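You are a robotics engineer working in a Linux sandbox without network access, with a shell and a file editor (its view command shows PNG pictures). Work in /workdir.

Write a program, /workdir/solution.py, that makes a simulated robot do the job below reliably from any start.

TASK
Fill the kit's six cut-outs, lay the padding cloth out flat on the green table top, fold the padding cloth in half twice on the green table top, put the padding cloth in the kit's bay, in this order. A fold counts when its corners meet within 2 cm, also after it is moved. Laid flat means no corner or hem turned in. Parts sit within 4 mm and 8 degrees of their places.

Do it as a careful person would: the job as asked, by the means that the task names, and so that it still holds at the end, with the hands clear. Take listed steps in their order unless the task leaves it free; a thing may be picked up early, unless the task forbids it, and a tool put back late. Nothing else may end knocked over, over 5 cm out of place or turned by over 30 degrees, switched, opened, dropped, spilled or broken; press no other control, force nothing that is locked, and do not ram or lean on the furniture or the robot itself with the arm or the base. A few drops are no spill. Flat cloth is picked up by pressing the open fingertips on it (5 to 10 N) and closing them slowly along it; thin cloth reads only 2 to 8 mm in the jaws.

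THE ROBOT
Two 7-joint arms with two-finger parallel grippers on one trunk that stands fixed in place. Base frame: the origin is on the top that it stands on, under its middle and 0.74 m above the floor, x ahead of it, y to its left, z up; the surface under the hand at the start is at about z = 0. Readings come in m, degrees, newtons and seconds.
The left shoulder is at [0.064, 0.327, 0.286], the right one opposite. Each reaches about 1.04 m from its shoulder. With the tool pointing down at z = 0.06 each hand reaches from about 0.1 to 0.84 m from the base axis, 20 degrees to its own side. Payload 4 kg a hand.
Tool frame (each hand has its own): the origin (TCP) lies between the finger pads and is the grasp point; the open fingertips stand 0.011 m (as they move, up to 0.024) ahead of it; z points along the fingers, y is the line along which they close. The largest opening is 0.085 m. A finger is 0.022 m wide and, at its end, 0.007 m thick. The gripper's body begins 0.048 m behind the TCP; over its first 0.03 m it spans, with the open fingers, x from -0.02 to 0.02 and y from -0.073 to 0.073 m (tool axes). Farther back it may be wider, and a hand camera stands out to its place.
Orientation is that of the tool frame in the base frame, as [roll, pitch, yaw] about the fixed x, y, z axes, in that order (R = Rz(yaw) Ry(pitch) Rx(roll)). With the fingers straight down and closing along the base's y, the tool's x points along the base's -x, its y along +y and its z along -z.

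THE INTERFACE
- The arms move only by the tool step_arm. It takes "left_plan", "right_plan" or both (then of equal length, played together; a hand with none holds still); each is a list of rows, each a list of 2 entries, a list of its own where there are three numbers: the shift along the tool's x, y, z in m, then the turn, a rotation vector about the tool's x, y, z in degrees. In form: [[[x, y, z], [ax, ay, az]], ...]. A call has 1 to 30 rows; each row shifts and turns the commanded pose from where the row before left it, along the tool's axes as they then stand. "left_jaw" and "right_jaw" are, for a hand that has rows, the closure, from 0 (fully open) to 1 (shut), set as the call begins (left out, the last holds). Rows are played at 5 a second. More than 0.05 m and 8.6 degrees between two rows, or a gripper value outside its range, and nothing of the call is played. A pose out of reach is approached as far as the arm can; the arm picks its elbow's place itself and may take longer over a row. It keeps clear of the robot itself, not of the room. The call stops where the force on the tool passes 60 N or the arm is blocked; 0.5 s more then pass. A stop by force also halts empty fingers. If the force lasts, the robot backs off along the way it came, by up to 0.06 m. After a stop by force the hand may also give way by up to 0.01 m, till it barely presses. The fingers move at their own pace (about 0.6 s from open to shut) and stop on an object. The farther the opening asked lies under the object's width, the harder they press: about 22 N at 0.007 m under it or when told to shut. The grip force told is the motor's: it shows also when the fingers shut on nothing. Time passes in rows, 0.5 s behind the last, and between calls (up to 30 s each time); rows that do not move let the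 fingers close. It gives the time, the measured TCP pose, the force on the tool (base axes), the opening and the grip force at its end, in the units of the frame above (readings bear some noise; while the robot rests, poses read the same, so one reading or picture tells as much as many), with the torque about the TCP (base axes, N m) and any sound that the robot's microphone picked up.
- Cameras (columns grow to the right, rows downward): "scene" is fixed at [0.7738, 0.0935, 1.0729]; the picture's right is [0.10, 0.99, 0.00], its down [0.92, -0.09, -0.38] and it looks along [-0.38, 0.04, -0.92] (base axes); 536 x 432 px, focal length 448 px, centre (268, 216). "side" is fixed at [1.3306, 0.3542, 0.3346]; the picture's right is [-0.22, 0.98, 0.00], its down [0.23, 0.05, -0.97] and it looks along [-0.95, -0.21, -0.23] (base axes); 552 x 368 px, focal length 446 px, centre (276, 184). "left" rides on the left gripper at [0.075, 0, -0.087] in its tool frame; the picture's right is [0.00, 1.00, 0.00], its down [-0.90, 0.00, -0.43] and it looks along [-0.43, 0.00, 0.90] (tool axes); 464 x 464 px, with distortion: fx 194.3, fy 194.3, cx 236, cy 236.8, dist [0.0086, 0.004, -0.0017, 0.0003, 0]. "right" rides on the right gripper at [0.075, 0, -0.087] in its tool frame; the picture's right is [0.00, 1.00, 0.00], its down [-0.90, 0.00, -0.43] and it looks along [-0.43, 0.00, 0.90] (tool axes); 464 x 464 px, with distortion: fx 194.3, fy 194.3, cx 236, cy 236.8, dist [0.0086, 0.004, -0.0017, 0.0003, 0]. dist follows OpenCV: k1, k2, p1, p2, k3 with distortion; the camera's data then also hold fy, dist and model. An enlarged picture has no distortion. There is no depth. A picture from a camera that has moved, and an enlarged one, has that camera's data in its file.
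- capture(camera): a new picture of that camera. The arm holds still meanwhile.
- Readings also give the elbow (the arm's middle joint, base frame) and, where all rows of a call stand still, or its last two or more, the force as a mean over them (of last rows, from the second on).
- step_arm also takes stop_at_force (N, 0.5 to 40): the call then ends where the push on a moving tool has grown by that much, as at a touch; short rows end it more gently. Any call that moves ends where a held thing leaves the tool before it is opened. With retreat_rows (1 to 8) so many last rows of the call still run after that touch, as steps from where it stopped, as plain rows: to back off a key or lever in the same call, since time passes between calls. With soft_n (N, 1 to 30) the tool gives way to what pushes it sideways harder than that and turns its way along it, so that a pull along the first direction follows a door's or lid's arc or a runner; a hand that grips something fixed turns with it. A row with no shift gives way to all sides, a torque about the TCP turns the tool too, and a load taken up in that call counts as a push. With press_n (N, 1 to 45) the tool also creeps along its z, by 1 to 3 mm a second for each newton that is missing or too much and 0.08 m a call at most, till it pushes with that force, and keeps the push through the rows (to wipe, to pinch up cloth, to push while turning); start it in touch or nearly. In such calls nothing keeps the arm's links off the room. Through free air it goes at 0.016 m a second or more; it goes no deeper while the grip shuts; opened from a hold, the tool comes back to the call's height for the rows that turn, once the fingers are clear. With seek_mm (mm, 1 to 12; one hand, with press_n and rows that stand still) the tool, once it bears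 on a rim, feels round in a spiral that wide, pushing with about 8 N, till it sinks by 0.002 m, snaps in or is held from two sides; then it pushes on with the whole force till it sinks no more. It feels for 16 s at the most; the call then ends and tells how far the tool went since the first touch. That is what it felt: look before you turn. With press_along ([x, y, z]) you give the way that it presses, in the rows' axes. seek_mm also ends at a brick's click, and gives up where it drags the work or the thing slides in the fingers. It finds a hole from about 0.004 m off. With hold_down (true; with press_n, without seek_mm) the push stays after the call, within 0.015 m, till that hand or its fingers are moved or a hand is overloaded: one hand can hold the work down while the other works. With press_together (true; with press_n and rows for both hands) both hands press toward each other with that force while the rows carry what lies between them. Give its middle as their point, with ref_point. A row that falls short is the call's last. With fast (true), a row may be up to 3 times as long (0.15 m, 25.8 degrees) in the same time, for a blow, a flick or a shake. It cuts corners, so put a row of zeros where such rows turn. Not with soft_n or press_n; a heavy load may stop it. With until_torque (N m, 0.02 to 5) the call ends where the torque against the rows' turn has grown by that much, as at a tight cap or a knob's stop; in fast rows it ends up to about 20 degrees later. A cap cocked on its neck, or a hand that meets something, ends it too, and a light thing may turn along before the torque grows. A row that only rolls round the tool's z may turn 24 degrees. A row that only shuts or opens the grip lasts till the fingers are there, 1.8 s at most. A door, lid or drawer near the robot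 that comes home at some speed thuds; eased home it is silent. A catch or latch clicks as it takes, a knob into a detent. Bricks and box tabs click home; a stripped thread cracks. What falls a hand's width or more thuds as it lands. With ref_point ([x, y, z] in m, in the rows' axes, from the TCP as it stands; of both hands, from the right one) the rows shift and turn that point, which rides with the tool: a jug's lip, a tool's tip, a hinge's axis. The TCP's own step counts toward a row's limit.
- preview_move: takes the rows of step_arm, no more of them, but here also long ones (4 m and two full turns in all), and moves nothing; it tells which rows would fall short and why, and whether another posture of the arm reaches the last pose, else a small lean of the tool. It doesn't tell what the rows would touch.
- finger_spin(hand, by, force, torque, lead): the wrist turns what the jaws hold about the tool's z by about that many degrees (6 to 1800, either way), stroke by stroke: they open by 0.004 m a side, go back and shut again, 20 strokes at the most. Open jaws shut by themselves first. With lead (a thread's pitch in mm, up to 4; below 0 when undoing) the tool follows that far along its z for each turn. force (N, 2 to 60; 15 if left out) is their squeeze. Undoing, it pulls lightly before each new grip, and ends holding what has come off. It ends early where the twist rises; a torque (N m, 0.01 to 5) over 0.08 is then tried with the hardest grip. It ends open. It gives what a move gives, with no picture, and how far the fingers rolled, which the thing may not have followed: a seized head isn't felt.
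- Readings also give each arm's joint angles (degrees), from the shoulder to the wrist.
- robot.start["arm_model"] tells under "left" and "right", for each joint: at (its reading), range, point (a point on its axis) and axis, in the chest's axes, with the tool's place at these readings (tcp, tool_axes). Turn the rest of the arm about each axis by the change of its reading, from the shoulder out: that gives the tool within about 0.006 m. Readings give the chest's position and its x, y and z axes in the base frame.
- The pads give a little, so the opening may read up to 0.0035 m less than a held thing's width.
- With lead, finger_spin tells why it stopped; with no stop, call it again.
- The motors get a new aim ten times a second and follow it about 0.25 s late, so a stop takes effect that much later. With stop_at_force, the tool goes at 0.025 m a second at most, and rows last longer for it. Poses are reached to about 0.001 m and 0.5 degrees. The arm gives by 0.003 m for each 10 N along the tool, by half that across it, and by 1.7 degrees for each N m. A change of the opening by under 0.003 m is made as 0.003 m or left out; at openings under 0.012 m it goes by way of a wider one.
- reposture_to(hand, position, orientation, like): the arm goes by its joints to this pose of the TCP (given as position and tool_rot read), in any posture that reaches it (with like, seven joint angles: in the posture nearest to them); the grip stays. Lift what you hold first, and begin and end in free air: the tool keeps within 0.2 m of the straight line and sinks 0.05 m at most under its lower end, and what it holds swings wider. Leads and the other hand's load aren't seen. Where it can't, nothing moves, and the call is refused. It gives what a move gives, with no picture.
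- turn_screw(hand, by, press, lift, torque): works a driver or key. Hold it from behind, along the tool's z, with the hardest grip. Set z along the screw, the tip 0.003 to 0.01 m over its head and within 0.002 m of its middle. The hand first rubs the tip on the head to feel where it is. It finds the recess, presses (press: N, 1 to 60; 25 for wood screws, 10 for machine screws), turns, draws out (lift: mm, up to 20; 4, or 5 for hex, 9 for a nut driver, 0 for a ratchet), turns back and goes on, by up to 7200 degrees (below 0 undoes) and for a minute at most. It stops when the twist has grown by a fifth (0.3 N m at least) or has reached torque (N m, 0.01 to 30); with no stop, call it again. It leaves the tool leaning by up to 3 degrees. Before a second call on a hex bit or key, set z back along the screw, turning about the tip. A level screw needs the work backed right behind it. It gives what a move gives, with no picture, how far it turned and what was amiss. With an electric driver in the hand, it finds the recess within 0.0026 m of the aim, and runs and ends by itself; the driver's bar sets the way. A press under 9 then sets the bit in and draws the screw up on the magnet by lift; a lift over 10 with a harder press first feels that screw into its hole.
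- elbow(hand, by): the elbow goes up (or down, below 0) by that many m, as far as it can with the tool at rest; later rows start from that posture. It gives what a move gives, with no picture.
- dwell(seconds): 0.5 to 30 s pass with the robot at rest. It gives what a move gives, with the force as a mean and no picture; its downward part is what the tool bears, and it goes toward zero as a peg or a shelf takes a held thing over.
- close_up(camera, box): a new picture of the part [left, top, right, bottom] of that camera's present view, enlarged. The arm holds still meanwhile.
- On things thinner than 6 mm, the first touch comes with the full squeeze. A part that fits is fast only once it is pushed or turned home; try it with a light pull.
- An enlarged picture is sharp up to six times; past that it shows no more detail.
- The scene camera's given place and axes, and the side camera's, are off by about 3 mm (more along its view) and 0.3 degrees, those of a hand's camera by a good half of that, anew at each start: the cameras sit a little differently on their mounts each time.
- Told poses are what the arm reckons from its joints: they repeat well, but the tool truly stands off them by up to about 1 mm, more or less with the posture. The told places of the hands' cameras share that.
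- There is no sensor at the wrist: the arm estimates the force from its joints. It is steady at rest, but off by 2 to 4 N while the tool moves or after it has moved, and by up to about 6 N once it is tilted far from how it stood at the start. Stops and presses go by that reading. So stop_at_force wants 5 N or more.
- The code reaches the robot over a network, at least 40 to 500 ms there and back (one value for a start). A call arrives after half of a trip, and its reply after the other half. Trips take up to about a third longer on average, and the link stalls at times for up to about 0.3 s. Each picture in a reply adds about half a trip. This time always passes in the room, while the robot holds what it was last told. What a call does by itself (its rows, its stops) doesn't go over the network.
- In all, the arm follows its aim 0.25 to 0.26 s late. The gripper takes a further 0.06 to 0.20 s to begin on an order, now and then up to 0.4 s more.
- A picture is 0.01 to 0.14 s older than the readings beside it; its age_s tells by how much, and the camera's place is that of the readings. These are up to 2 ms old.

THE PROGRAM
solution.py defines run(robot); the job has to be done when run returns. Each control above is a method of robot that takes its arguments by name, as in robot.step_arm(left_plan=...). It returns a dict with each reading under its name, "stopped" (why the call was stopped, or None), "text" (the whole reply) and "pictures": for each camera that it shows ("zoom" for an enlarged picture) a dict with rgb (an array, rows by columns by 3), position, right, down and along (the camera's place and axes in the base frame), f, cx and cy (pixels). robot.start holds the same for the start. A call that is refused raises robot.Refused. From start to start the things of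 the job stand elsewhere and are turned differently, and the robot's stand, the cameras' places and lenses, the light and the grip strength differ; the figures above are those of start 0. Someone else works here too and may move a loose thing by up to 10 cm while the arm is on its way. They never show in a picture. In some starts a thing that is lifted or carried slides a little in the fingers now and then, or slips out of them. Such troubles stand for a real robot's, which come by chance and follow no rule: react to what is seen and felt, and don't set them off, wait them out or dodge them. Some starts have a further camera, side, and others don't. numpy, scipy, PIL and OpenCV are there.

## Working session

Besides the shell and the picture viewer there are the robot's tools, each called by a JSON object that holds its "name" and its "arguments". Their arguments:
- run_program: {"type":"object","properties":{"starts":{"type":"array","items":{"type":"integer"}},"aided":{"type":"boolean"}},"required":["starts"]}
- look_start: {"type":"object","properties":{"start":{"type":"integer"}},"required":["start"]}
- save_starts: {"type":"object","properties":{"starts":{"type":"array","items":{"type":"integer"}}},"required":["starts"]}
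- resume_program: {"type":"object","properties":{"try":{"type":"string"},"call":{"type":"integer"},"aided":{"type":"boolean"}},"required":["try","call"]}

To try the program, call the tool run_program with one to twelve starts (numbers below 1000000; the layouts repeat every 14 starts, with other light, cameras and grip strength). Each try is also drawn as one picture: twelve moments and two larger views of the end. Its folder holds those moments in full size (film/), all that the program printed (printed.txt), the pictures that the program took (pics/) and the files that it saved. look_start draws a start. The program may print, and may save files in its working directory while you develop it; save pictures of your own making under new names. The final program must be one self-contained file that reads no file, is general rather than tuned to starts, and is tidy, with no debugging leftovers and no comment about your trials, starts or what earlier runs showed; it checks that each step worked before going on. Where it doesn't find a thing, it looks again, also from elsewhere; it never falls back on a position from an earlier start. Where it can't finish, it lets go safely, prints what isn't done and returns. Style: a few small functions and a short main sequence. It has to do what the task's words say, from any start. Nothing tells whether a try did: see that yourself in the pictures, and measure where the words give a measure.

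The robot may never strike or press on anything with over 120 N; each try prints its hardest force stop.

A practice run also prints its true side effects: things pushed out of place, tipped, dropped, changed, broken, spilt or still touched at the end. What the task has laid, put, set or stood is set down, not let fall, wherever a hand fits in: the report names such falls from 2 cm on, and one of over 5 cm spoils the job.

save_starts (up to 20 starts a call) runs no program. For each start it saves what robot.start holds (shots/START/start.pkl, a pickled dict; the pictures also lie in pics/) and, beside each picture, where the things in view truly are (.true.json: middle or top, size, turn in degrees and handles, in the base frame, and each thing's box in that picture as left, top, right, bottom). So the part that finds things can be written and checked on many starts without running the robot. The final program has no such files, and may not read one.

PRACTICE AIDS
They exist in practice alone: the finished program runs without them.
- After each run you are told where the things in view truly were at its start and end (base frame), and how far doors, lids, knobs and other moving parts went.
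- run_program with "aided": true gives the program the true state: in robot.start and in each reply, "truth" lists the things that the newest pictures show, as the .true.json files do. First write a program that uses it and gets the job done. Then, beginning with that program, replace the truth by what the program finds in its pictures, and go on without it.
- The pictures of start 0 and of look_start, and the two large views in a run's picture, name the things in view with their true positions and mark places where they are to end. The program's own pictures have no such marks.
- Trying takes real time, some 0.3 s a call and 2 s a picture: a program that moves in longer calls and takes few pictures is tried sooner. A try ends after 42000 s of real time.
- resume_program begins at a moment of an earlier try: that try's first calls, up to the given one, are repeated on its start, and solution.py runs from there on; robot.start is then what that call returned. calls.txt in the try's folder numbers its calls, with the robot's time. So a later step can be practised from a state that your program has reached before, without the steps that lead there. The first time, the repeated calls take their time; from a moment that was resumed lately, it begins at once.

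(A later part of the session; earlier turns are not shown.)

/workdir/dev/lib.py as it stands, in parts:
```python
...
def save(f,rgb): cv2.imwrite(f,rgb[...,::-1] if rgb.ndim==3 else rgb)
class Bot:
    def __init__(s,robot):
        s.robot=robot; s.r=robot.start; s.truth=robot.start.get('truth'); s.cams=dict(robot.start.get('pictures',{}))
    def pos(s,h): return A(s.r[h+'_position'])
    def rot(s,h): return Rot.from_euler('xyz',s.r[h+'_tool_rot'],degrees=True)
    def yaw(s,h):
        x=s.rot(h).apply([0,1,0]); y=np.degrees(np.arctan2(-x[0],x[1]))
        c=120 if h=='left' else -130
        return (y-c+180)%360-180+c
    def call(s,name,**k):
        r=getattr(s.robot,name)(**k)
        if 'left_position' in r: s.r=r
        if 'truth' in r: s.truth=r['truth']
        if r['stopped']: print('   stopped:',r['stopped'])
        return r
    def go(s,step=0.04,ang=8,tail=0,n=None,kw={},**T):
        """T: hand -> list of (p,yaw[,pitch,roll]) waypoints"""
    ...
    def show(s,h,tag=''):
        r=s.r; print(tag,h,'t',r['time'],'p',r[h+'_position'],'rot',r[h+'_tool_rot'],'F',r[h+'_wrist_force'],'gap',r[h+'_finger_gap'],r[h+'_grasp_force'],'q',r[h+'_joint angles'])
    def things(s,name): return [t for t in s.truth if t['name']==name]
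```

```bash
cd /workdir; python3 - <<'E'
import json,pickle,glob,os
for s in sorted(map(int,os.listdir('shots')),key=lambda s:(s%14,s)):
    st=pickle.load(open(f'shots/{s}/start.pkl','rb'))
    th={t['name']:t for t in json.load(open(f'shots/{s}/pics/000_scene.true.json'))['things']}
    p=st['pictures']['scene']
    print(s,s%14,'side' in st['pictures'],st['left_joint angles'],st['right_joint angles'],st['left_position'],st['right_position'],st['left_tool_rot'],st['right_tool_rot'])
    print('      ',th['kit tray']['centre'],th['kit tray']['yaw'],th.get('padding cloth',{}).get('own_corners'),p['position'],p['f'],p['rgb'].shape,'dist' in p,st['pictures']['left']['f'],st['pictures']['left']['rgb'].shape, st['chest position'])
E
```

```text
0 0 True [123.6, -44.5, 71.9, 92.6, 42.7, 100.6, 131.5] [16.7, 23.2, -23.0, 79.7, 9.1, 78.9, 140.2] [0.4294, 0.3325, 0.3428] [0.4517, -0.0865, 0.3045] [180.0, 0.0, -180.0] [-180.0, 0.0, -180.0]
       [0.594, 0.311, 0.012] 45.0 [[0.172, -0.244, 0.007], [0.242, -0.173, 0.002], [0.282, -0.114, 0.001], [0.143, -0.093, 0.002]] [0.7738 0.0935 1.0729] 447.8 (432, 536, 3) False 194.3 (464, 464, 3) [0.0001, 0.0, 0.2859]
14 0 True [28.0, 29.7, 58.1, 85.9, -25.4, 78.5, -148.3] [30.1, 27.7, -9.8, 78.7, 4.7, 73.9, 140.0] [0.5171, 0.3943, 0.274] [0.4587, -0.0367, 0.2634] [180.0, 0.1, -179.9] [179.9, 0.1, 180.0]
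       [0.594, 0.311, 0.012] 45.0 [[0.172, -0.244, 0.007], [0.242, -0.173, 0.002], [0.282, -0.114, 0.001], [0.143, -0.092, 0.002]] [0.133  0.0403 1.4521] 563.9 (432, 536, 3) False 194.3 (464, 464, 3) [-0.0001, 0.0001, 0.2857]
2002 0 True [14.1, 21.5, 35.4, 91.6, -12.9, 71.1, -156.4] [42.9, 20.0, -2.2, 87.3, 0.8, 72.8, 134.8] [0.4888, 0.4112, 0.2632] [0.3758, -0.0183, 0.2786] [180.0, 0.0, -180.0] [180.0, 0.0, -180.0]
       [0.594, 0.311, 0.012] 45.0 [[0.172, -0.244, 0.007], [0.242, -0.173, 0.002], [0.282, -0.114, 0.001], [0.143, -0.092, 0.002]] [ 0.6442 -0.0157  1.1085] 453.8 (432, 536, 3) False 194.3 (464, 464, 3) [-0.0, 0.0001, 0.2859]
1 1 True [129.8, -48.2, 76.5, 96.2, 46.8, 95.7, 126.5] [-30.6, 27.4, -44.5, 91.4, 20.1, 69.6, 161.8] [0.4488, 0.3071, 0.2979] [0.4985, -0.3357, 0.2438] [180.0, 0.1, -179.9] [180.0, -0.1, 179.7]
       [0.594, 0.311, 0.012] 45.0 [[0.09, -0.264, 0.007], [0.153, -0.201, 0.002], [0.199, -0.129, 0.001], [0.06, -0.129, 0.001]] [ 0.6083 -0.1272  1.1133] 555.4 (432, 536, 3) False 194.3 (464, 464, 3) [0.0, 0.0001, 0.2858]
15 1 True [-33.9, 38.6, -60.7, 76.4, 33.2, 83.6, 155.4] [38.4, 29.0, 59.9, 93.9, -26.1, 72.4, -153.5] [0.5511, 0.3457, 0.2771] [0.4989, -0.3349, 0.244] [-180.0, 0.0, 180.0] [-179.9, 0.0, -179.9]
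       [0.594, 0.311, 0.012] 45.0 [[0.09, -0.264, 0.007], [0.153, -0.201, 0.002], [0.199, -0.129, 0.001], [0.06, -0.129, 0.001]] [0.7737 0.0118 1.0833] 442.5 (432, 536, 3) False 194.3 (464, 464, 3) [0.0002, -0.0001, 0.2858]
30003 1 True [129.2, -51.1, 74.0, 98.3, 48.9, 96.9, 124.2] [42.7, 29.7, 69.5, 88.5, -28.0, 81.3, -151.4] [0.4436, 0.3143, 0.2882] [0.4988, -0.3358, 0.2881] [-180.0, 0.0, -179.9] [180.0, 0.0, 180.0]
       [0.594, 0.311, 0.012] 45.0 [[0.09, -0.264, 0.007], [0.153, -0.201, 0.002], [0.199, -0.129, 0.001], [0.06, -0.129, 0.001]] [0.4812 0.1345 1.1445] 413.0 (432, 536, 3) False 194.3 (464, 464, 3) [0.0, 0.0001, 0.2858]
2 2 True [-142.2, -50.5, -85.9, 85.6, -50.6, 95.9, -128.4] [41.3, 29.7, 66.0, 91.3, -27.6, 77.2, -151.8] [0.5112, 0.3626, 0.2667] [0.4992, -0.3356, 0.2671] [179.9, 0.0, 179.9] [-180.0, 0.1, -180.0]
       [0.594, 0.311, 0.012] 45.0 [[0.087, -0.166, 0.008], [0.177, -0.104, 0.009], [0.257, -0.032, 0.001], [0.088, -0.024, 0.001]] [0.7254 0.1909 1.406 ] 593.5 (432, 536, 3) False 194.3 (464, 464, 3) [-0.0, -0.0002, 0.2858]
16 2 True [8.0, 29.6, 40.7, 81.3, -19.4, 76.1, -146.5] [-39.2, 32.8, -62.7, 88.9, 29.8, 76.4, 153.3] [0.5283, 0.4705, 0.263] [0.4992, -0.3349, 0.2634] [180.0, 0.1, 180.0] [-180.0, 0.2, -179.9]
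       [0.594, 0.311, 0.012] 45.0 [[0.087, -0.166, 0.008], [0.177, -0.104, 0.009], [0.257, -0.032, 0.001], [0.088, -0.024, 0.001]] [ 0.5713 -0.0756  1.076 ] 522.4 (432, 536, 3) False 194.3 (464, 464, 3) [0.0001, -0.0, 0.2859]
3 3 True [-21.7, 16.7, 20.7, 85.4, -6.0, 79.1, -137.3] [48.6, 37.6, 4.6, 54.9, -2.8, 87.6, 135.1] [0.403, 0.5847, 0.3181] [0.4514, 0.0856, 0.2955] [-179.9, 0.0, -180.0] [180.0, 0.0, 180.0]
       [0.3, 0.54, 0.012] 90.0 [[0.325, -0.204, 0.004], [0.312, -0.101, 0.001], [0.286, -0.021, 0.001], [0.169, -0.121, 0.002]] [0.8515 0.2029 1.415 ] 593.5 (432, 536, 3) False 194.3 (464, 464, 3) [0.0001, 0.0001, 0.2858]
17 3 True [-3.3, 3.5, 23.1, 98.6, -1.4, 78.2, -153.3] [49.5, 25.1, 0.4, 79.1, -0.2, 75.8, 130.9] [0.3657, 0.4696, 0.3313] [0.3744, 0.0371, 0.2804] [180.0, 0.0, -180.0] [-180.0, 0.0, -180.0]
       [0.3, 0.54, 0.012] 90.0 [[0.325, -0.204, 0.004], [0.312, -0.101, 0.001], [0.286, -0.021, 0.001], [0.169, -0.121, 0.002]] [0.2516 0.1183 1.1584] 397.6 (432, 536, 3) False 194.3 (464, 464, 3) [0.0, 0.0002, 0.2859]
4 4 True [37.1, 34.2, 63.3, 85.4, -30.6, 79.3, -152.1] [32.3, 15.0, -11.0, 87.9, 2.8, 77.4, 136.4] [0.5325, 0.3312, 0.2597] [0.3713, -0.0603, 0.3144] [179.9, 0.0, 179.9] [180.0, 0.0, -180.0]
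       [0.594, 0.311, 0.012] 45.0 [[0.11, -0.229, 0.006], [0.203, -0.184, 0.001], [0.263, -0.138, 0.001], [0.111, -0.067, 0.001]] [ 0.8498 -0.1223  1.4229] 593.5 (432, 536, 3) False 194.3 (464, 464, 3) [-0.0, -0.0001, 0.2858]
18 4 True [57.8, 21.1, 77.7, 89.7, -20.7, 85.8, -159.5] [11.5, 21.2, -27.0, 80.0, 9.6, 81.0, 141.5] [0.4487, 0.3066, 0.3419] [0.4473, -0.1077, 0.3215] [180.0, 0.1, -179.9] [180.0, 0.0, 180.0]
       [0.594, 0.311, 0.012] 45.0 [[0.11, -0.229, 0.006], [0.203, -0.184, 0.001], [0.263, -0.138, 0.001], [0.111, -0.067, 0.001]] [0.7106 0.0203 1.1173] 419.6 (432, 536, 3) False 194.3 (464, 464, 3) [0.0, 0.0, 0.2858]
5 5 True [37.5, 30.5, 70.8, 83.3, -28.7, 86.1, -147.4] [11.4, 25.7, -29.6, 87.7, 13.2, 70.1, 137.3] [0.5073, 0.3686, 0.3117] [0.4498, -0.0942, 0.2511] [179.9, 0.1, 179.9] [-179.9, 0.0, -179.7]
       [0.594, 0.311, 0.012] 45.0 [[0.095, -0.249, 0.005], [0.162, -0.186, 0.002], [0.2, -0.114, 0.001], [0.063, -0.093, 0.001]] [0.7597 0.2031 1.0731] 458.8 (432, 536, 3) False 194.3 (464, 464, 3) [0.0001, -0.0001, 0.2857]
19 5 True [-53.4, 24.5, -75.6, 94.8, 24.2, 79.6, 154.5] [25.2, 27.2, -15.9, 79.8, 7.4, 74.0, 138.6] [0.4299, 0.3331, 0.3078] [0.4568, -0.0481, 0.2658] [-180.0, 0.1, 180.0] [-180.0, 0.0, -179.9]
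       [0.594, 0.311, 0.012] 45.0 [[0.095, -0.249, 0.005], [0.162, -0.186, 0.002], [0.2, -0.114, 0.001], [0.063, -0.093, 0.001]] [0.6886 0.4471 1.4151] 542.0 (432, 536, 3) False 194.3 (464, 464, 3) [0.0001, -0.0001, 0.2857]
6 6 True [32.6, 22.5, 71.6, 102.6, -22.6, 71.3, -134.8] [50.8, 25.1, 0.5, 67.3, -0.2, 87.5, 129.7] [0.4204, 0.4549, 0.26] [0.373, 0.0509, 0.3441] [179.9, 0.1, -180.0] [179.9, 0.0, -180.0]
       [0.3, 0.54, 0.012] 90.0 [[0.393, -0.167, 0.01], [0.397, -0.079, 0.001], [0.371, 0.002, 0.001], [0.249, -0.101, 0.001]] [0.7984 0.47   1.4131] 591.9 (432, 536, 3) False 194.3 (464, 464, 3) [0.0001, 0.0001, 0.2858]
20 6 True [-15.8, 31.0, 28.6, 80.1, -14.9, 72.7, -134.6] [50.5, 27.6, -0.2, 80.3, 0.1, 72.2, 129.4] [0.4839, 0.6044, 0.2403] [0.3726, 0.0524, 0.2523] [180.0, -0.1, 180.0] [-179.9, 0.0, -179.9]
       [0.3, 0.54, 0.012] 90.0 [[0.393, -0.167, 0.01], [0.397, -0.079, 0.001], [0.371, 0.002, 0.001], [0.249, -0.101, 0.001]] [0.7252 0.1185 1.4367] 593.5 (432, 536, 3) False 194.3 (464, 464, 3) [0.0, -0.0001, 0.2859]
7 7 True [-57.7, 23.1, -93.5, 99.5, 23.3, 82.6, 140.8] [-35.3, 30.4, -53.6, 91.2, 25.5, 71.4, 157.1] [0.3726, 0.2692, 0.3279] [0.499, -0.3352, 0.2443] [179.9, 0.0, 180.0] [180.0, 0.0, -180.0]
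       [0.594, 0.311, 0.012] 45.0 [[0.198, -0.21, 0.009], [0.24, -0.13, 0.001], [0.261, -0.043, 0.001], [0.109, -0.061, 0.002]] [ 0.6574 -0.0693  1.1004] 489.2 (432, 536, 3) False 194.3 (464, 464, 3) [0.0001, 0.0, 0.2859]
21 7 True [-56.0, 25.4, -75.8, 100.6, 25.7, 74.5, 154.3] [43.1, 33.4, 70.6, 94.0, -32.5, 76.0, -147.2] [0.4198, 0.3447, 0.2771] [0.4992, -0.3345, 0.2449] [179.8, -0.1, 179.9] [180.0, 0.1, 180.0]
       [0.594, 0.311, 0.012] 45.0 [[0.198, -0.21, 0.009], [0.24, -0.13, 0.001], [0.261, -0.043, 0.001], [0.109, -0.061, 0.002]] [ 0.5595 -0.0617  1.12  ] 422.8 (432, 536, 3) False 194.3 (464, 464, 3) [0.0001, -0.0001, 0.2858]
1001 7 True [-48.4, 32.1, -81.1, 94.0, 32.0, 81.9, 143.8] [38.8, 29.3, 60.8, 93.8, -26.6, 72.6, -153.0] [0.4448, 0.3113, 0.2951] [0.4998, -0.3354, 0.2446] [-180.0, 0.0, -180.0] [-180.0, 0.1, -180.0]
       [0.594, 0.311, 0.012] 45.0 [[0.198, -0.21, 0.009], [0.24, -0.13, 0.001], [0.261, -0.043, 0.001], [0.109, -0.061, 0.002]] [0.9497 0.0895 1.3788] 593.5 (432, 536, 3) False 194.3 (464, 464, 3) [0.0, 0.0001, 0.2857]
999999 7 True [-48.2, 25.1, -69.4, 98.5, 24.5, 73.6, 153.4] [44.8, 33.8, 75.8, 90.5, -33.1, 81.6, -146.4] [0.4362, 0.3243, 0.2738] [0.499, -0.336, 0.2738] [180.0, 0.0, 179.9] [180.0, 0.1, 179.9]
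       [0.594, 0.311, 0.012] 45.0 [[0.198, -0.21, 0.009], [0.24, -0.13, 0.001], [0.261, -0.043, 0.001], [0.109, -0.061, 0.002]] [0.6743 0.0396 1.1048] 415.6 (432, 536, 3) False 194.3 (464, 464, 3) [-0.0, -0.0001, 0.2858]
8 8 True [-47.4, 29.4, -78.8, 90.6, 28.9, 84.1, 146.8] [38.8, 29.3, 60.8, 93.9, -26.6, 72.6, -153.0] [0.4471, 0.3089, 0.3164] [0.4994, -0.3352, 0.2444] [180.0, -0.1, 180.0] [180.0, 0.1, 180.0]
       [0.594, 0.311, 0.012] 45.0 [[0.139, -0.246, 0.006], [0.188, -0.146, 0.001], [0.203, -0.087, 0.012], [0.084, -0.097, 0.001]] [0.4989 0.061  1.1176] 469.5 (432, 536, 3) False 194.3 (464, 464, 3) [0.0002, -0.0, 0.2857]
22 8 True [-48.8, 38.3, -85.0, 99.1, 38.8, 79.8, 137.0] [38.3, 27.8, 59.6, 92.1, -24.6, 74.4, -154.8] [0.4432, 0.3144, 0.259] [0.4988, -0.3358, 0.2591] [180.0, 0.0, -180.0] [-179.9, 0.0, 180.0]
       [0.594, 0.311, 0.012] 45.0 [[0.139, -0.246, 0.006], [0.188, -0.146, 0.001], [0.203, -0.087, 0.012], [0.084, -0.097, 0.001]] [ 0.8962 -0.0795  1.3727] 593.5 (432, 536, 3) False 194.3 (464, 464, 3) [-0.0001, -0.0001, 0.2857]
9 9 True [-21.5, 23.5, -44.3, 91.7, 17.0, 71.7, 154.2] [42.6, 31.0, 69.2, 91.3, -29.6, 78.4, -149.8] [0.4765, 0.2606, 0.2673] [0.4992, -0.3351, 0.2675] [-180.0, 0.0, -180.0] [179.9, 0.1, -179.9]
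       [0.594, 0.311, 0.012] 45.0 [[0.137, -0.269, 0.006], [0.202, -0.201, 0.001], [0.242, -0.104, 0.001], [0.064, -0.124, 0.001]] [0.7001 0.0204 1.1132] 466.2 (432, 536, 3) False 194.3 (464, 464, 3) [-0.0001, -0.0002, 0.2857]
23 9 True [-23.1, 12.1, -48.4, 97.7, 9.4, 74.2, 152.9] [-36.5, 31.3, -56.1, 91.2, 27.0, 72.0, 155.8] [0.4011, 0.2248, 0.305] [0.4992, -0.3353, 0.2444] [-179.9, 0.2, 179.9] [-180.0, 0.1, -180.0]
       [0.594, 0.311, 0.012] 45.0 [[0.137, -0.269, 0.006], [0.202, -0.201, 0.001], [0.242, -0.104, 0.001], [0.064, -0.124, 0.001]] [ 0.7054 -0.0885  1.1009] 507.3 (432, 536, 3) False 194.3 (464, 464, 3) [0.0, 0.0, 0.2859]
500005 9 True [-35.7, 29.9, -70.5, 86.3, 28.2, 83.7, 144.4] [38.8, 29.2, 60.8, 93.9, -26.6, 72.7, -152.9] [0.4715, 0.2703, 0.3126] [0.4992, -0.3354, 0.2447] [-180.0, 0.0, 180.0] [179.9, 0.1, -180.0]
       [0.594, 0.311, 0.012] 45.0 [[0.137, -0.269, 0.006], [0.202, -0.201, 0.001], [0.242, -0.104, 0.001], [0.064, -0.124, 0.001]] [ 0.5691 -0.134   1.1226] 454.0 (432, 536, 3) False 194.3 (464, 464, 3) [0.0002, -0.0001, 0.2859]
10 10 True [-45.4, 33.5, -76.7, 98.4, 33.5, 75.6, 142.0] [42.9, 19.5, -1.0, 89.9, 0.3, 70.7, 136.0] [0.4489, 0.3056, 0.2566] [0.3749, -0.0274, 0.2687] [-179.9, 0.0, -180.0] [180.0, 0.0, -180.0]
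       [0.594, 0.311, 0.012] 45.0 [[0.11, -0.205, 0.009], [0.194, -0.164, 0.001], [0.25, -0.079, 0.03], [0.088, -0.075, 0.003]] [ 0.8023 -0.157   1.3828] 593.5 (432, 536, 3) False 194.3 (464, 464, 3) [0.0001, 0.0002, 0.2858]
24 10 True [118.6, -45.6, 73.5, 101.1, 43.3, 93.8, 132.0] [37.3, 17.5, -7.2, 88.1, 2.2, 74.5, 135.3] [0.4159, 0.3494, 0.2999] [0.3738, -0.0404, 0.2941] [180.0, -0.1, -180.0] [-180.0, 0.0, 180.0]
       [0.594, 0.311, 0.012] 45.0 [[0.11, -0.205, 0.009], [0.194, -0.164, 0.001], [0.25, -0.079, 0.03], [0.088, -0.075, 0.003]] [ 0.8301 -0.0776  1.3881] 593.5 (432, 536, 3) False 194.3 (464, 464, 3) [0.0, 0.0, 0.2859]
400004 10 True [117.5, -38.5, 77.0, 95.3, 37.4, 93.8, 139.0] [15.5, 22.8, -23.9, 79.8, 9.2, 79.3, 140.5] [0.4212, 0.3436, 0.3346] [0.4508, -0.0909, 0.308] [-180.0, 0.1, -179.9] [-180.0, 0.1, -180.0]
       [0.594, 0.311, 0.012] 45.0 [[0.11, -0.205, 0.009], [0.194, -0.164, 0.001], [0.25, -0.079, 0.03], [0.088, -0.075, 0.003]] [0.6714 0.0695 1.0852] 432.4 (432, 536, 3) False 194.3 (464, 464, 3) [-0.0, 0.0001, 0.2858]
11 11 True [-56.8, 28.9, -100.3, 98.0, 28.4, 87.9, 133.8] [35.6, 16.3, -8.7, 85.9, 2.5, 78.0, 135.6] [0.3712, 0.2721, 0.3395] [0.3731, -0.0459, 0.315] [-180.0, 0.0, -179.9] [180.0, 0.0, -179.9]
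       [0.594, 0.311, 0.012] 45.0 [[0.145, -0.265, 0.006], [0.213, -0.205, 0.001], [0.249, -0.128, 0.004], [0.098, -0.116, 0.002]] [ 0.8482 -0.0357  1.3747] 593.5 (432, 536, 3) False 194.3 (464, 464, 3) [0.0001, -0.0001, 0.2857]
25 11 True [27.0, 30.9, 60.3, 91.5, -27.7, 73.8, -142.4] [45.4, 20.4, -0.6, 80.4, 0.2, 79.3, 134.0] [0.5032, 0.4171, 0.2444] [0.3764, -0.0023, 0.3126] [179.9, 0.1, -179.9] [180.0, 0.0, -180.0]
       [0.594, 0.311, 0.012] 45.0 [[0.145, -0.265, 0.006], [0.213, -0.205, 0.001], [0.249, -0.128, 0.004], [0.098, -0.116, 0.002]] [0.6964 0.0851 1.0655] 425.0 (432, 536, 3) False 194.3 (464, 464, 3) [0.0, -0.0, 0.286]
12 12 True [-47.2, 40.0, -83.1, 86.2, 39.6, 88.5, 145.0] [38.6, 18.3, -6.4, 87.3, 2.1, 74.6, 134.8] [0.4865, 0.3472, 0.299] [0.3749, -0.0325, 0.2927] [180.0, 0.0, 180.0] [-180.0, 0.0, 180.0]
       [0.594, 0.311, 0.012] 45.0 [[0.136, -0.167, 0.007], [0.233, -0.132, 0.001], [0.299, -0.092, 0.001], [0.157, -0.015, 0.001]] [ 0.6685 -0.1828  1.1194] 491.2 (432, 536, 3) False 194.3 (464, 464, 3) [-0.0, -0.0001, 0.2857]
26 12 True [-14.2, 17.2, -27.8, 92.5, 8.4, 72.3, 164.9] [36.6, 15.7, -6.5, 87.0, 1.8, 77.5, 136.7] [0.4646, 0.2821, 0.285] [0.3726, -0.0512, 0.3134] [179.9, 0.1, -180.0] [180.0, 0.0, -179.9]
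       [0.594, 0.311, 0.012] 45.0 [[0.136, -0.167, 0.007], [0.233, -0.132, 0.001], [0.299, -0.092, 0.001], [0.157, -0.015, 0.001]] [0.8287 0.1743 1.0979] 461.8 (432, 536, 3) False 194.3 (464, 464, 3) [-0.0003, 0.0, 0.2859]
13 13 True [5.6, 10.1, 37.7, 99.5, -6.6, 72.6, -146.4] [42.3, 19.5, -3.7, 82.1, 1.3, 78.5, 133.9] [0.3917, 0.4888, 0.2948] [0.376, -0.0129, 0.3099] [-179.9, 0.0, 180.0] [180.0, 0.0, -180.0]
       [0.4, 0.54, 0.012] 90.0 [[0.484, -0.185, 0.005], [0.497, -0.083, 0.001], [0.475, 0.017, 0.001], [0.378, -0.087, 0.001]] [0.3698 0.2298 1.1688] 319.2 (432, 536, 3) False 194.3 (464, 464, 3) [-0.0, 0.0, 0.2858]
27 13 True [15.7, 16.4, 40.5, 93.4, -11.0, 74.3, -153.3] [49.5, 22.7, 1.8, 70.4, -0.8, 86.9, 132.2] [0.4531, 0.4333, 0.2925] [0.3755, 0.0275, 0.3477] [180.0, -0.1, 180.0] [179.9, 0.0, -180.0]
       [0.4, 0.54, 0.012] 90.0 [[0.484, -0.185, 0.005], [0.497, -0.083, 0.001], [0.475, 0.017, 0.001], [0.378, -0.087, 0.001]] [0.2944 0.4435 1.1566] 316.5 (432, 536, 3) False 194.3 (464, 464, 3) [0.0001, 0.0001, 0.2859]
```

```bash
cd /workdir; python3 - <<'E'
import re
s=open('dev/lib.py').read()
s=s.replace("""        c=120 if h=='left' else -130
        return (y-c+180)%360-180+c
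""","""        q=s.r[h+'_joint angles']
        c=azim(h,s.pos(h))+180-SIDE[h]*q[6]
        return (y-c+180)%360-180+c
    def posture(s,h,p,yaw):
        a=azim(h,p); like=[-SIDE[h]*a,30,0,90,0,70,SIDE[h]*(a+180-yaw)]
        return s.call('reposture_to',hand=h,position=list(map(float,p)),orientation=[180,0,float(wrap(180+yaw))],like=list(map(float,like)))
""")
s=s.replace("class Bot:","""SIDE={'left':1,'right':-1}
def wrap(a,c=0,per=360): return (a-c+per/2)%per-per/2+c
def azim(h,p): return np.degrees(np.arctan2(p[1]-0.33*SIDE[h],p[0]-0.06))
def fit(h,p,yaw,per=360): return wrap(yaw,azim(h,p)+180,per)
class Bot:""")
s=s.replace("r[h+'_joint angles'])\n    def things","r[h+'_joint angles'],'el',r[h+'_elbow'])\n    def things")
open('dev/lib.py','w').write(s)
E
cat > solution.py <<'E'
import sys; sys.path.insert(0,'/workdir/dev')
from lib import *
def run(robot):
    b=Bot(robot)
    for h,p,y in (('right',[0.4,-0.35,0.4],180),('left',[0.42,0.3,0.4],180)):
        b.show(h,'start'); print(b.yaw(h))
        b.go(**{h:(p,y)}); b.show(h,'moved')
        try:
            r=b.posture(h,p,y); b.show(h,'rep')
        except robot.Refused as e:
            print('refused',e)
            r=b.call('elbow',hand=h,by=0.3); b.show(h,'elbow')
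            try:
                r=b.posture(h,p,y); b.show(h,'rep')
            except robot.Refused as e:
                print('refused',e)
    for p,y in (([0.4,-0.1,0.15],90),([0.4,-0.1,0.15],260),([0.7,0.25,0.12],135),([0.3,0.1,0.12],-20),([0.7,0.25,0.12],315),([0.25,-0.1,0.12],100),([0.42,0.3,0.4],180)):
        r=b.go(left=(p,y)); b.show('left',f'{p} {y}')
    print(r['text'])
E
```

```text
(no output)
```

{"name": "run_program", "arguments": {"starts": [0,2,4]}}

```text
start 0: the program ran to its end; ended at 60 s after 12 calls; force stops 0; side effects: none; picture: runs/008_start0/film.png
truly, at the start (base frame, m): lashing coil middle [0.396, -0.081, 0.013], turned -134.0 degrees; small cam buckle middle [0.424, 0.202, 0.01], turned -72.0 degrees; edge guard middle [0.487, 0.149, 0.018], turned -156.0 degrees; lashing coil middle [0.497, -0.009, 0.013], turned 40.0 degrees; small cam buckle middle [0.368, 0.095, 0.01], turned 47.0 degrees; edge guard middle [0.283, 0.094, 0.018], turned -145.0 degrees; padding cloth middle [0.198, -0.143, 0.019], its own corners [[0.172, -0.244, 0.007], [0.242, -0.173, 0.002], [0.282, -0.114, 0.001], [0.143, -0.093, 0.002]], 21% lying open; green table top top [0.276, 0.163, 0.0], turned 45.0 degrees; kit's bay top [0.54, 0.365, 0.004], turned 45.0 degrees; leaflet middle [0.362, 0.521, 0.133], turned 42.0 degrees; kit tray middle [0.594, 0.311, 0.012], turned 45.0 degrees
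truly, at the end (base frame, m): lashing coil middle [0.396, -0.081, 0.013], turned -134.0 degrees; small cam buckle middle [0.424, 0.202, 0.01], turned -72.0 degrees; edge guard middle [0.487, 0.149, 0.018], turned -156.0 degrees; lashing coil middle [0.497, -0.009, 0.013], turned 40.0 degrees; small cam buckle middle [0.368, 0.095, 0.01], turned 47.0 degrees; edge guard middle [0.283, 0.094, 0.018], turned -145.0 degrees; padding cloth middle [0.198, -0.143, 0.019], its own corners [[0.172, -0.244, 0.007], [0.242, -0.173, 0.002], [0.282, -0.114, 0.001], [0.143, -0.093, 0.002]], 21% lying open; green table top top [0.276, 0.163, 0.0], turned 45.0 degrees; kit's bay top [0.54, 0.365, 0.004], turned 45.0 degrees; leaflet middle [0.362, 0.521, 0.133], turned 42.0 degrees
 92.6, 42.7, 100.6, 131.5] el [0.2289, 0.567, 0.5901]
0.0
moved left t 13.4 p [0.4201, 0.3, 0.4009] rot [179.9, -0.2, 0.3] F [-0.2, 0.3, -0.4] gap 0.0852 0.0 q [129.4, -9.7, 117.1, 84.1, 8.6, 91.2, -12.1] el [0.113, 0.3712, 0.7019]
rep left t 20.9 p [0.4196, 0.3003, 0.4003] rot [179.8, -0.2, -0.2] F [-0.1, 0.2, 1.7] gap 0.0852 0.2 q [-11.0, 7.0, -17.9, 82.3, 2.0, 90.9, -6.6] el [0.107, 0.3451, 0.7041]
[0.4, -0.1, 0.15] 90 left t 24.3 p [0.4009, -0.1004, 0.1475] rot [179.8, 0.5, -89.8] F [-0.8, 0.6, 0.4] gap 0.0852 0.1 q [31.1, 47.0, -39.9, 76.4, 30.5, 67.8, 16.3] el [0.3249, 0.1782, 0.5759]
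[0.4, -0.1, 0.15] 260 left t 29.6 p [0.4013, -0.0992, 0.1499] rot [179.7, 0.4, 80.2] F [-1.3, -0.1, 1.3] gap 0.0852 0.1 q [53.2, 39.7, 3.4, 78.7, -2.6, 61.1, -129.5] el [0.2261, 0.1182, 0.6089]
[0.7, 0.25, 0.12] 135 left t 33.7 p [0.7002, 0.2494, 0.1208] rot [179.6, 0.4, -45.3] F [0.2, 0.1, -0.4] gap 0.0852 0.1 q [-2.4, 58.4, -26.2, 50.7, 22.7, 75.5, 27.0] el [0.416, 0.351, 0.509]
[0.3, 0.1, 0.12] -20 left t 38.6 p [0.2997, 0.0984, 0.1166] rot [179.5, 0.6, 160.0] F [0.0, -0.3, 1.1] gap 0.0852 0.1 q [-1.9, 39.8, -68.6, 122.1, 49.4, 53.1, 104.0] el [0.324, 0.348, 0.613]
[0.7, 0.25, 0.12] 315 left t 48.8 p [0.7006, 0.2516, 0.1167] rot [-179.6, -0.3, 135.4] F [-0.5, -1.6, -0.2] gap 0.0852 0.1 q [14.7, 56.5, 20.8, 52.3, -18.0, 74.2, -133.1] el [0.4021, 0.2461, 0.5161]
[0.25, -0.1, 0.12] 100 left t 55.1 p [0.2491, -0.0998, 0.1198] rot [180.0, 0.0, -80.3] F [-0.6, 0.5, -0.6] gap 0.0852 0.1 q [43.8, 38.9, -35.2, 96.7, 26.9, 53.1, -9.2] el [0.2532, 0.1542, 0.6159]
[0.42, 0.3, 0.4] 180 left t 59.4 p [0.4183, 0.3, 0.4007] rot [179.9, -0.1, 0.3] F [-0.4, -0.3, 0.0] gap 0.0852 0.0 q [-6.4, 6.6, -12.6, 82.5, 1.3, 91.0, -6.4] el [0.1062, 0.341, 0.7041]
time: 59.4
left_position: [0.4183, 0.3, 0.4007]
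left_tool_rot: [179.9, -0.1, 0.3]
left_wrist_force: [-0.4, -0.3, 0.0]
left_torque: [0.02, -0.18, 0.09]
left_finger_gap: 0.0852
left_grasp_force: 0.0
left_joint angles: [-6.4, 6.6, -12.6, 82.5, 1.3, 91.0, -6.4]
left_elbow: [0.1062, 0.341, 0.7041]
right_position: [0.4, -0.3501, 0.4]
right_tool_rot: [-180.0, 0.0, 0.1]
right_wrist_force: [1.3, 0.5, -0.2]
right_torque: [0.0, 0.07, 0.11]
right_finger_gap: 0.0852
right_grasp_force: 0.0
right_joint angles: [-23.2, 4.5, -21.5, 85.1, 1.7, 90.8, 1.8]
right_elbow: [0.086, -0.347, 0.7049]
left joints allow a turn about the tool's z of: [180.0, -170.0]
chest position: [0.0001, 0.0, 0.2859]
chest axes: [[1.0, 0.0, 0.0], [0.0, 1.0, 0.0], [0.0, 0.0, 1.0]]

start 2: the program ran to its end; ended at 61 s after 12 calls; force stops 0; side effects: none; picture: runs/008_start2/film.png
truly, at the start (base frame, m): lashing coil middle [0.272, -0.099, 0.013], turned 132.0 degrees; small cam buckle middle [0.404, 0.258, 0.01], turned -103.0 degrees; edge guard middle [0.597, 0.06, 0.018], turned 175.0 degrees; lashing coil middle [0.449, 0.038, 0.013], turned 61.0 degrees; small cam buckle middle [0.395, 0.136, 0.01], turned -174.0 degrees; edge guard middle [0.478, -0.057, 0.018], turned -68.0 degrees; padding cloth middle [0.146, -0.069, 0.023], its own corners [[0.087, -0.166, 0.008], [0.177, -0.104, 0.009], [0.257, -0.032, 0.001], [0.088, -0.024, 0.001]], 24% lying open; green table top top [0.276, 0.163, 0.0], turned 45.0 degrees; kit's bay top [0.54, 0.365, 0.004], turned 45.0 degrees; leaflet middle [0.323, 0.475, 0.133], turned 44.0 degrees; kit tray middle [0.594, 0.311, 0.012], turned 45.0 degrees
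truly, at the end (base frame, m): lashing coil middle [0.272, -0.099, 0.013], turned 132.0 degrees; small cam buckle middle [0.404, 0.258, 0.01], turned -103.0 degrees; edge guard middle [0.597, 0.06, 0.018], turned 175.0 degrees; lashing coil middle [0.449, 0.038, 0.013], turned 61.0 degrees; small cam buckle middle [0.395, 0.136, 0.01], turned -174.0 degrees; edge guard middle [0.478, -0.057, 0.018], turned -68.0 degrees; padding cloth middle [0.146, -0.069, 0.023], its own corners [[0.087, -0.166, 0.008], [0.177, -0.104, 0.009], [0.257, -0.032, 0.001], [0.088, -0.024, 0.001]], 24% lying open; green table top top [0.276, 0.163, 0.0], turned 45.0 degrees; kit's bay top [0.54, 0.365, 0.004], turned 45.0 degrees; leaflet middle [0.323, 0.475, 0.133], turned 44.0 degrees; kit tray middle [0.594, 0.311, 0.012], turned 45.0 degrees
, -50.6, 95.9, -128.4] el [0.3131, 0.12, 0.5478]
359.9
moved left t 14.3 p [0.4195, 0.3001, 0.4002] rot [-180.0, 0.1, -0.1] F [0.2, -0.7, -0.3] gap 0.0853 0.1 q [-129.7, -12.6, -117.5, 81.2, -11.1, 93.0, 11.2] el [0.1109, 0.2459, 0.695]
rep left t 20.9 p [0.4197, 0.3, 0.4003] rot [179.8, 0.0, -0.1] F [0.0, -0.2, 0.5] gap 0.0853 0.1 q [-7.0, 6.9, -13.3, 82.2, 1.4, 91.1, -6.1] el [0.108, 0.3421, 0.7038]
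[0.4, -0.1, 0.15] 90 left t 24.8 p [0.4021, -0.0981, 0.1477] rot [-179.9, 0.4, -89.8] F [0.4, -0.6, 0.7] gap 0.0853 0.2 q [34.8, 44.5, -31.3, 77.1, 23.9, 65.2, 20.9] el [0.304, 0.168, 0.588]
[0.4, -0.1, 0.15] 260 left t 29.9 p [0.3998, -0.1003, 0.1504] rot [-179.8, 0.1, 80.1] F [-0.2, 0.4, 0.2] gap 0.0853 0.1 q [57.7, 40.2, 11.1, 78.2, -8.3, 62.5, -125.4] el [0.21, 0.103, 0.607]
[0.7, 0.25, 0.12] 135 left t 34.1 p [0.7006, 0.2495, 0.1202] rot [-180.0, -0.3, -45.2] F [-0.6, -1.0, 1.3] gap 0.0853 0.1 q [0.0, 56.7, -18.3, 52.1, 15.8, 73.0, 30.1] el [0.4101, 0.3358, 0.5191]
[0.3, 0.1, 0.12] -20 left t 39.6 p [0.2993, 0.0986, 0.1206] rot [180.0, -0.1, 160.2] F [0.9, -0.1, -0.6] gap 0.0853 0.1 q [-0.2, 35.4, -62.6, 121.5, 42.6, 49.3, 111.3] el [0.2988, 0.3399, 0.632]
[0.7, 0.25, 0.12] 315 left t 50.0 p [0.7017, 0.2479, 0.1204] rot [-180.0, 0.1, 134.8] F [-0.5, -0.4, 0.6] gap 0.0853 0.1 q [17.9, 56.9, 28.4, 52.8, -24.4, 75.1, -129.6] el [0.3991, 0.227, 0.5129]
[0.25, -0.1, 0.12] 100 left t 56.9 p [0.2497, -0.0985, 0.1204] rot [-180.0, 0.3, -79.9] F [0.5, 0.7, -0.4] gap 0.0853 0.1 q [48.7, 36.9, -27.0, 96.6, 20.3, 51.7, -4.0] el [0.23, 0.1461, 0.624]
[0.42, 0.3, 0.4] 180 left t 61.0 p [0.4209, 0.2991, 0.3983] rot [179.8, 0.2, 0.0] F [-0.8, 1.0, -0.6] gap 0.0853 0.2 q [2.3, 6.7, -2.5, 82.5, 0.0, 90.9, -4.8] el [0.109, 0.333, 0.704]
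time: 61.0
left_position: [0.4209, 0.2991, 0.3983]
left_tool_rot: [179.8, 0.2, 0.0]
left_wrist_force: [-0.8, 1.0, -0.6]
left_torque: [-0.25, -0.2, -0.1]
left_finger_gap: 0.0853
left_grasp_force: 0.2
left_joint angles: [2.3, 6.7, -2.5, 82.5, 0.0, 90.9, -4.8]
left_elbow: [0.109, 0.333, 0.704]
right_position: [0.4, -0.3501, 0.3995]
right_tool_rot: [179.7, 0.1, -0.1]
right_wrist_force: [1.2, 0.3, 0.0]
right_torque: [-0.06, 0.14, 0.06]
right_finger_gap: 0.0853
right_grasp_force: 0.0
right_joint angles: [-22.9, 4.5, -21.5, 85.2, 2.0, 90.7, 1.4]
right_elbow: [0.086, -0.347, 0.7049]
left joints allow a turn about the tool's z of: [180.0, -170.0]
chest position: [-0.0, -0.0002, 0.2858]
chest axes: [[1.0, 0.0, 0.0], [0.0, 1.0, 0.0], [0.0, 0.0, 1.0]]

start 4: the program ran to its end; ended at 55 s after 12 calls; force stops 0; side effects: none; picture: runs/008_start4/film.png
truly, at the start (base frame, m): lashing coil middle [0.509, 0.104, 0.013], turned 129.0 degrees; small cam buckle middle [0.34, 0.132, 0.01], turned -16.0 degrees; edge guard middle [0.486, -0.018, 0.018], turned 13.0 degrees; lashing coil middle [0.379, 0.256, 0.013], turned -100.0 degrees; small cam buckle middle [0.436, 0.079, 0.01], turned -143.0 degrees; edge guard middle [0.334, 0.036, 0.018], turned 63.0 degrees; padding cloth middle [0.167, -0.138, 0.021], its own corners [[0.11, -0.229, 0.006], [0.203, -0.184, 0.001], [0.263, -0.138, 0.001], [0.111, -0.067, 0.001]], 22% lying open; green table top top [0.276, 0.163, 0.0], turned 45.0 degrees; kit's bay top [0.54, 0.365, 0.004], turned 45.0 degrees; kit tray middle [0.594, 0.311, 0.012], turned 45.0 degrees; leaflet middle [0.396, 0.585, 0.133], turned 41.0 degrees
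truly, at the end (base frame, m): lashing coil middle [0.509, 0.104, 0.013], turned 129.0 degrees; small cam buckle middle [0.34, 0.132, 0.01], turned -16.0 degrees; edge guard middle [0.486, -0.018, 0.018], turned 13.0 degrees; lashing coil middle [0.379, 0.256, 0.013], turned -100.0 degrees; small cam buckle middle [0.436, 0.079, 0.01], turned -143.0 degrees; edge guard middle [0.334, 0.036, 0.018], turned 63.0 degrees; padding cloth middle [0.167, -0.138, 0.021], its own corners [[0.11, -0.229, 0.006], [0.203, -0.184, 0.001], [0.263, -0.138, 0.001], [0.111, -0.067, 0.001]], 22% lying open; green table top top [0.276, 0.163, 0.0], turned 45.0 degrees; kit's bay top [0.54, 0.365, 0.004], turned 45.0 degrees; leaflet middle [0.396, 0.585, 0.133], turned 41.0 degrees; kit tray middle [0.594, 0.311, 0.012], turned 45.0 degrees
 79.3, -152.1] el [0.2581, 0.1918, 0.631]
359.9
moved left t 13.2 p [0.4208, 0.2997, 0.4001] rot [-179.9, -0.2, -0.1] F [0.4, 0.7, -0.6] gap 0.0851 0.1 q [29.0, 6.2, 28.1, 83.4, -2.8, 90.9, -1.0] el [0.105, 0.3119, 0.704]
rep left t 16.0 p [0.42, 0.3001, 0.3997] rot [-179.9, -0.2, 0.1] F [-0.6, 0.6, -0.2] gap 0.0851 0.0 q [-7.0, 6.8, -13.5, 82.4, 1.7, 90.8, -6.5] el [0.1069, 0.3411, 0.7041]
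[0.4, -0.1, 0.15] 90 left t 19.8 p [0.3984, -0.0999, 0.1525] rot [179.9, 0.0, -90.0] F [-1.6, -0.7, -1.9] gap 0.0851 0.0 q [33.2, 44.8, -34.8, 77.1, 25.9, 66.1, 19.3] el [0.3091, 0.174, 0.5871]
[0.4, -0.1, 0.15] 260 left t 24.8 p [0.3999, -0.1004, 0.1493] rot [-179.9, 0.3, 80.1] F [0.1, -0.5, -1.9] gap 0.0851 0.1 q [56.1, 40.0, 8.4, 78.5, -6.4, 61.8, -126.8] el [0.2159, 0.108, 0.607]
[0.7, 0.25, 0.12] 135 left t 29.4 p [0.7012, 0.2482, 0.1216] rot [-180.0, 0.1, -45.1] F [-0.6, 0.4, -2.9] gap 0.0851 0.0 q [-0.8, 57.4, -21.7, 51.2, 18.9, 74.3, 28.4] el [0.4131, 0.3411, 0.5149]
[0.3, 0.1, 0.12] -20 left t 34.1 p [0.2999, 0.1002, 0.1179] rot [179.8, 0.3, 159.8] F [0.9, 1.0, -1.9] gap 0.0851 0.0 q [-1.0, 36.8, -64.7, 122.0, 45.4, 50.1, 108.9] el [0.3068, 0.344, 0.626]
[0.7, 0.25, 0.12] 315 left t 43.9 p [0.6997, 0.2505, 0.119] rot [-179.8, -0.2, 135.0] F [0.1, 1.9, -0.5] gap 0.0851 0.1 q [16.7, 56.6, 25.5, 53.0, -21.9, 74.6, -130.8] el [0.399, 0.235, 0.5151]
[0.25, -0.1, 0.12] 100 left t 50.6 p [0.252, -0.1009, 0.1191] rot [-179.7, 0.0, -79.5] F [0.4, -1.0, -1.3] gap 0.0851 0.2 q [47.3, 37.6, -29.3, 96.5, 22.8, 51.8, -6.3] el [0.2369, 0.147, 0.6211]
[0.42, 0.3, 0.4] 180 left t 54.6 p [0.4221, 0.2991, 0.3991] rot [-180.0, 0.2, 0.0] F [2.4, -0.5, 0.1] gap 0.0851 0.2 q [-0.2, 7.0, -5.7, 82.1, 0.6, 91.0, -5.4] el [0.111, 0.336, 0.704]
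time: 54.6
left_position: [0.4221, 0.2991, 0.3991]
left_tool_rot: [-180.0, 0.2, 0.0]
left_wrist_force: [2.4, -0.5, 0.1]
left_torque: [0.12, 0.41, -0.16]
left_finger_gap: 0.0851
left_grasp_force: 0.2
left_joint angles: [-0.2, 7.0, -5.7, 82.1, 0.6, 91.0, -5.4]
left_elbow: [0.111, 0.336, 0.704]
right_position: [0.3999, -0.3501, 0.3995]
right_tool_rot: [-179.8, 0.1, -0.1]
right_wrist_force: [1.0, 0.7, 1.3]
right_torque: [-0.11, -0.04, -0.02]
right_finger_gap: 0.0851
right_grasp_force: 0.0
right_joint angles: [-23.9, 4.6, -22.2, 85.1, 1.6, 90.8, 1.7]
right_elbow: [0.0862, -0.348, 0.7051]
left joints allow a turn about the tool's z of: [180.0, -170.0]
chest position: [-0.0, -0.0001, 0.2858]
chest axes: [[1.0, 0.0, 0.0], [0.0, 1.0, 0.0], [0.0, 0.0, 1.0]]
```

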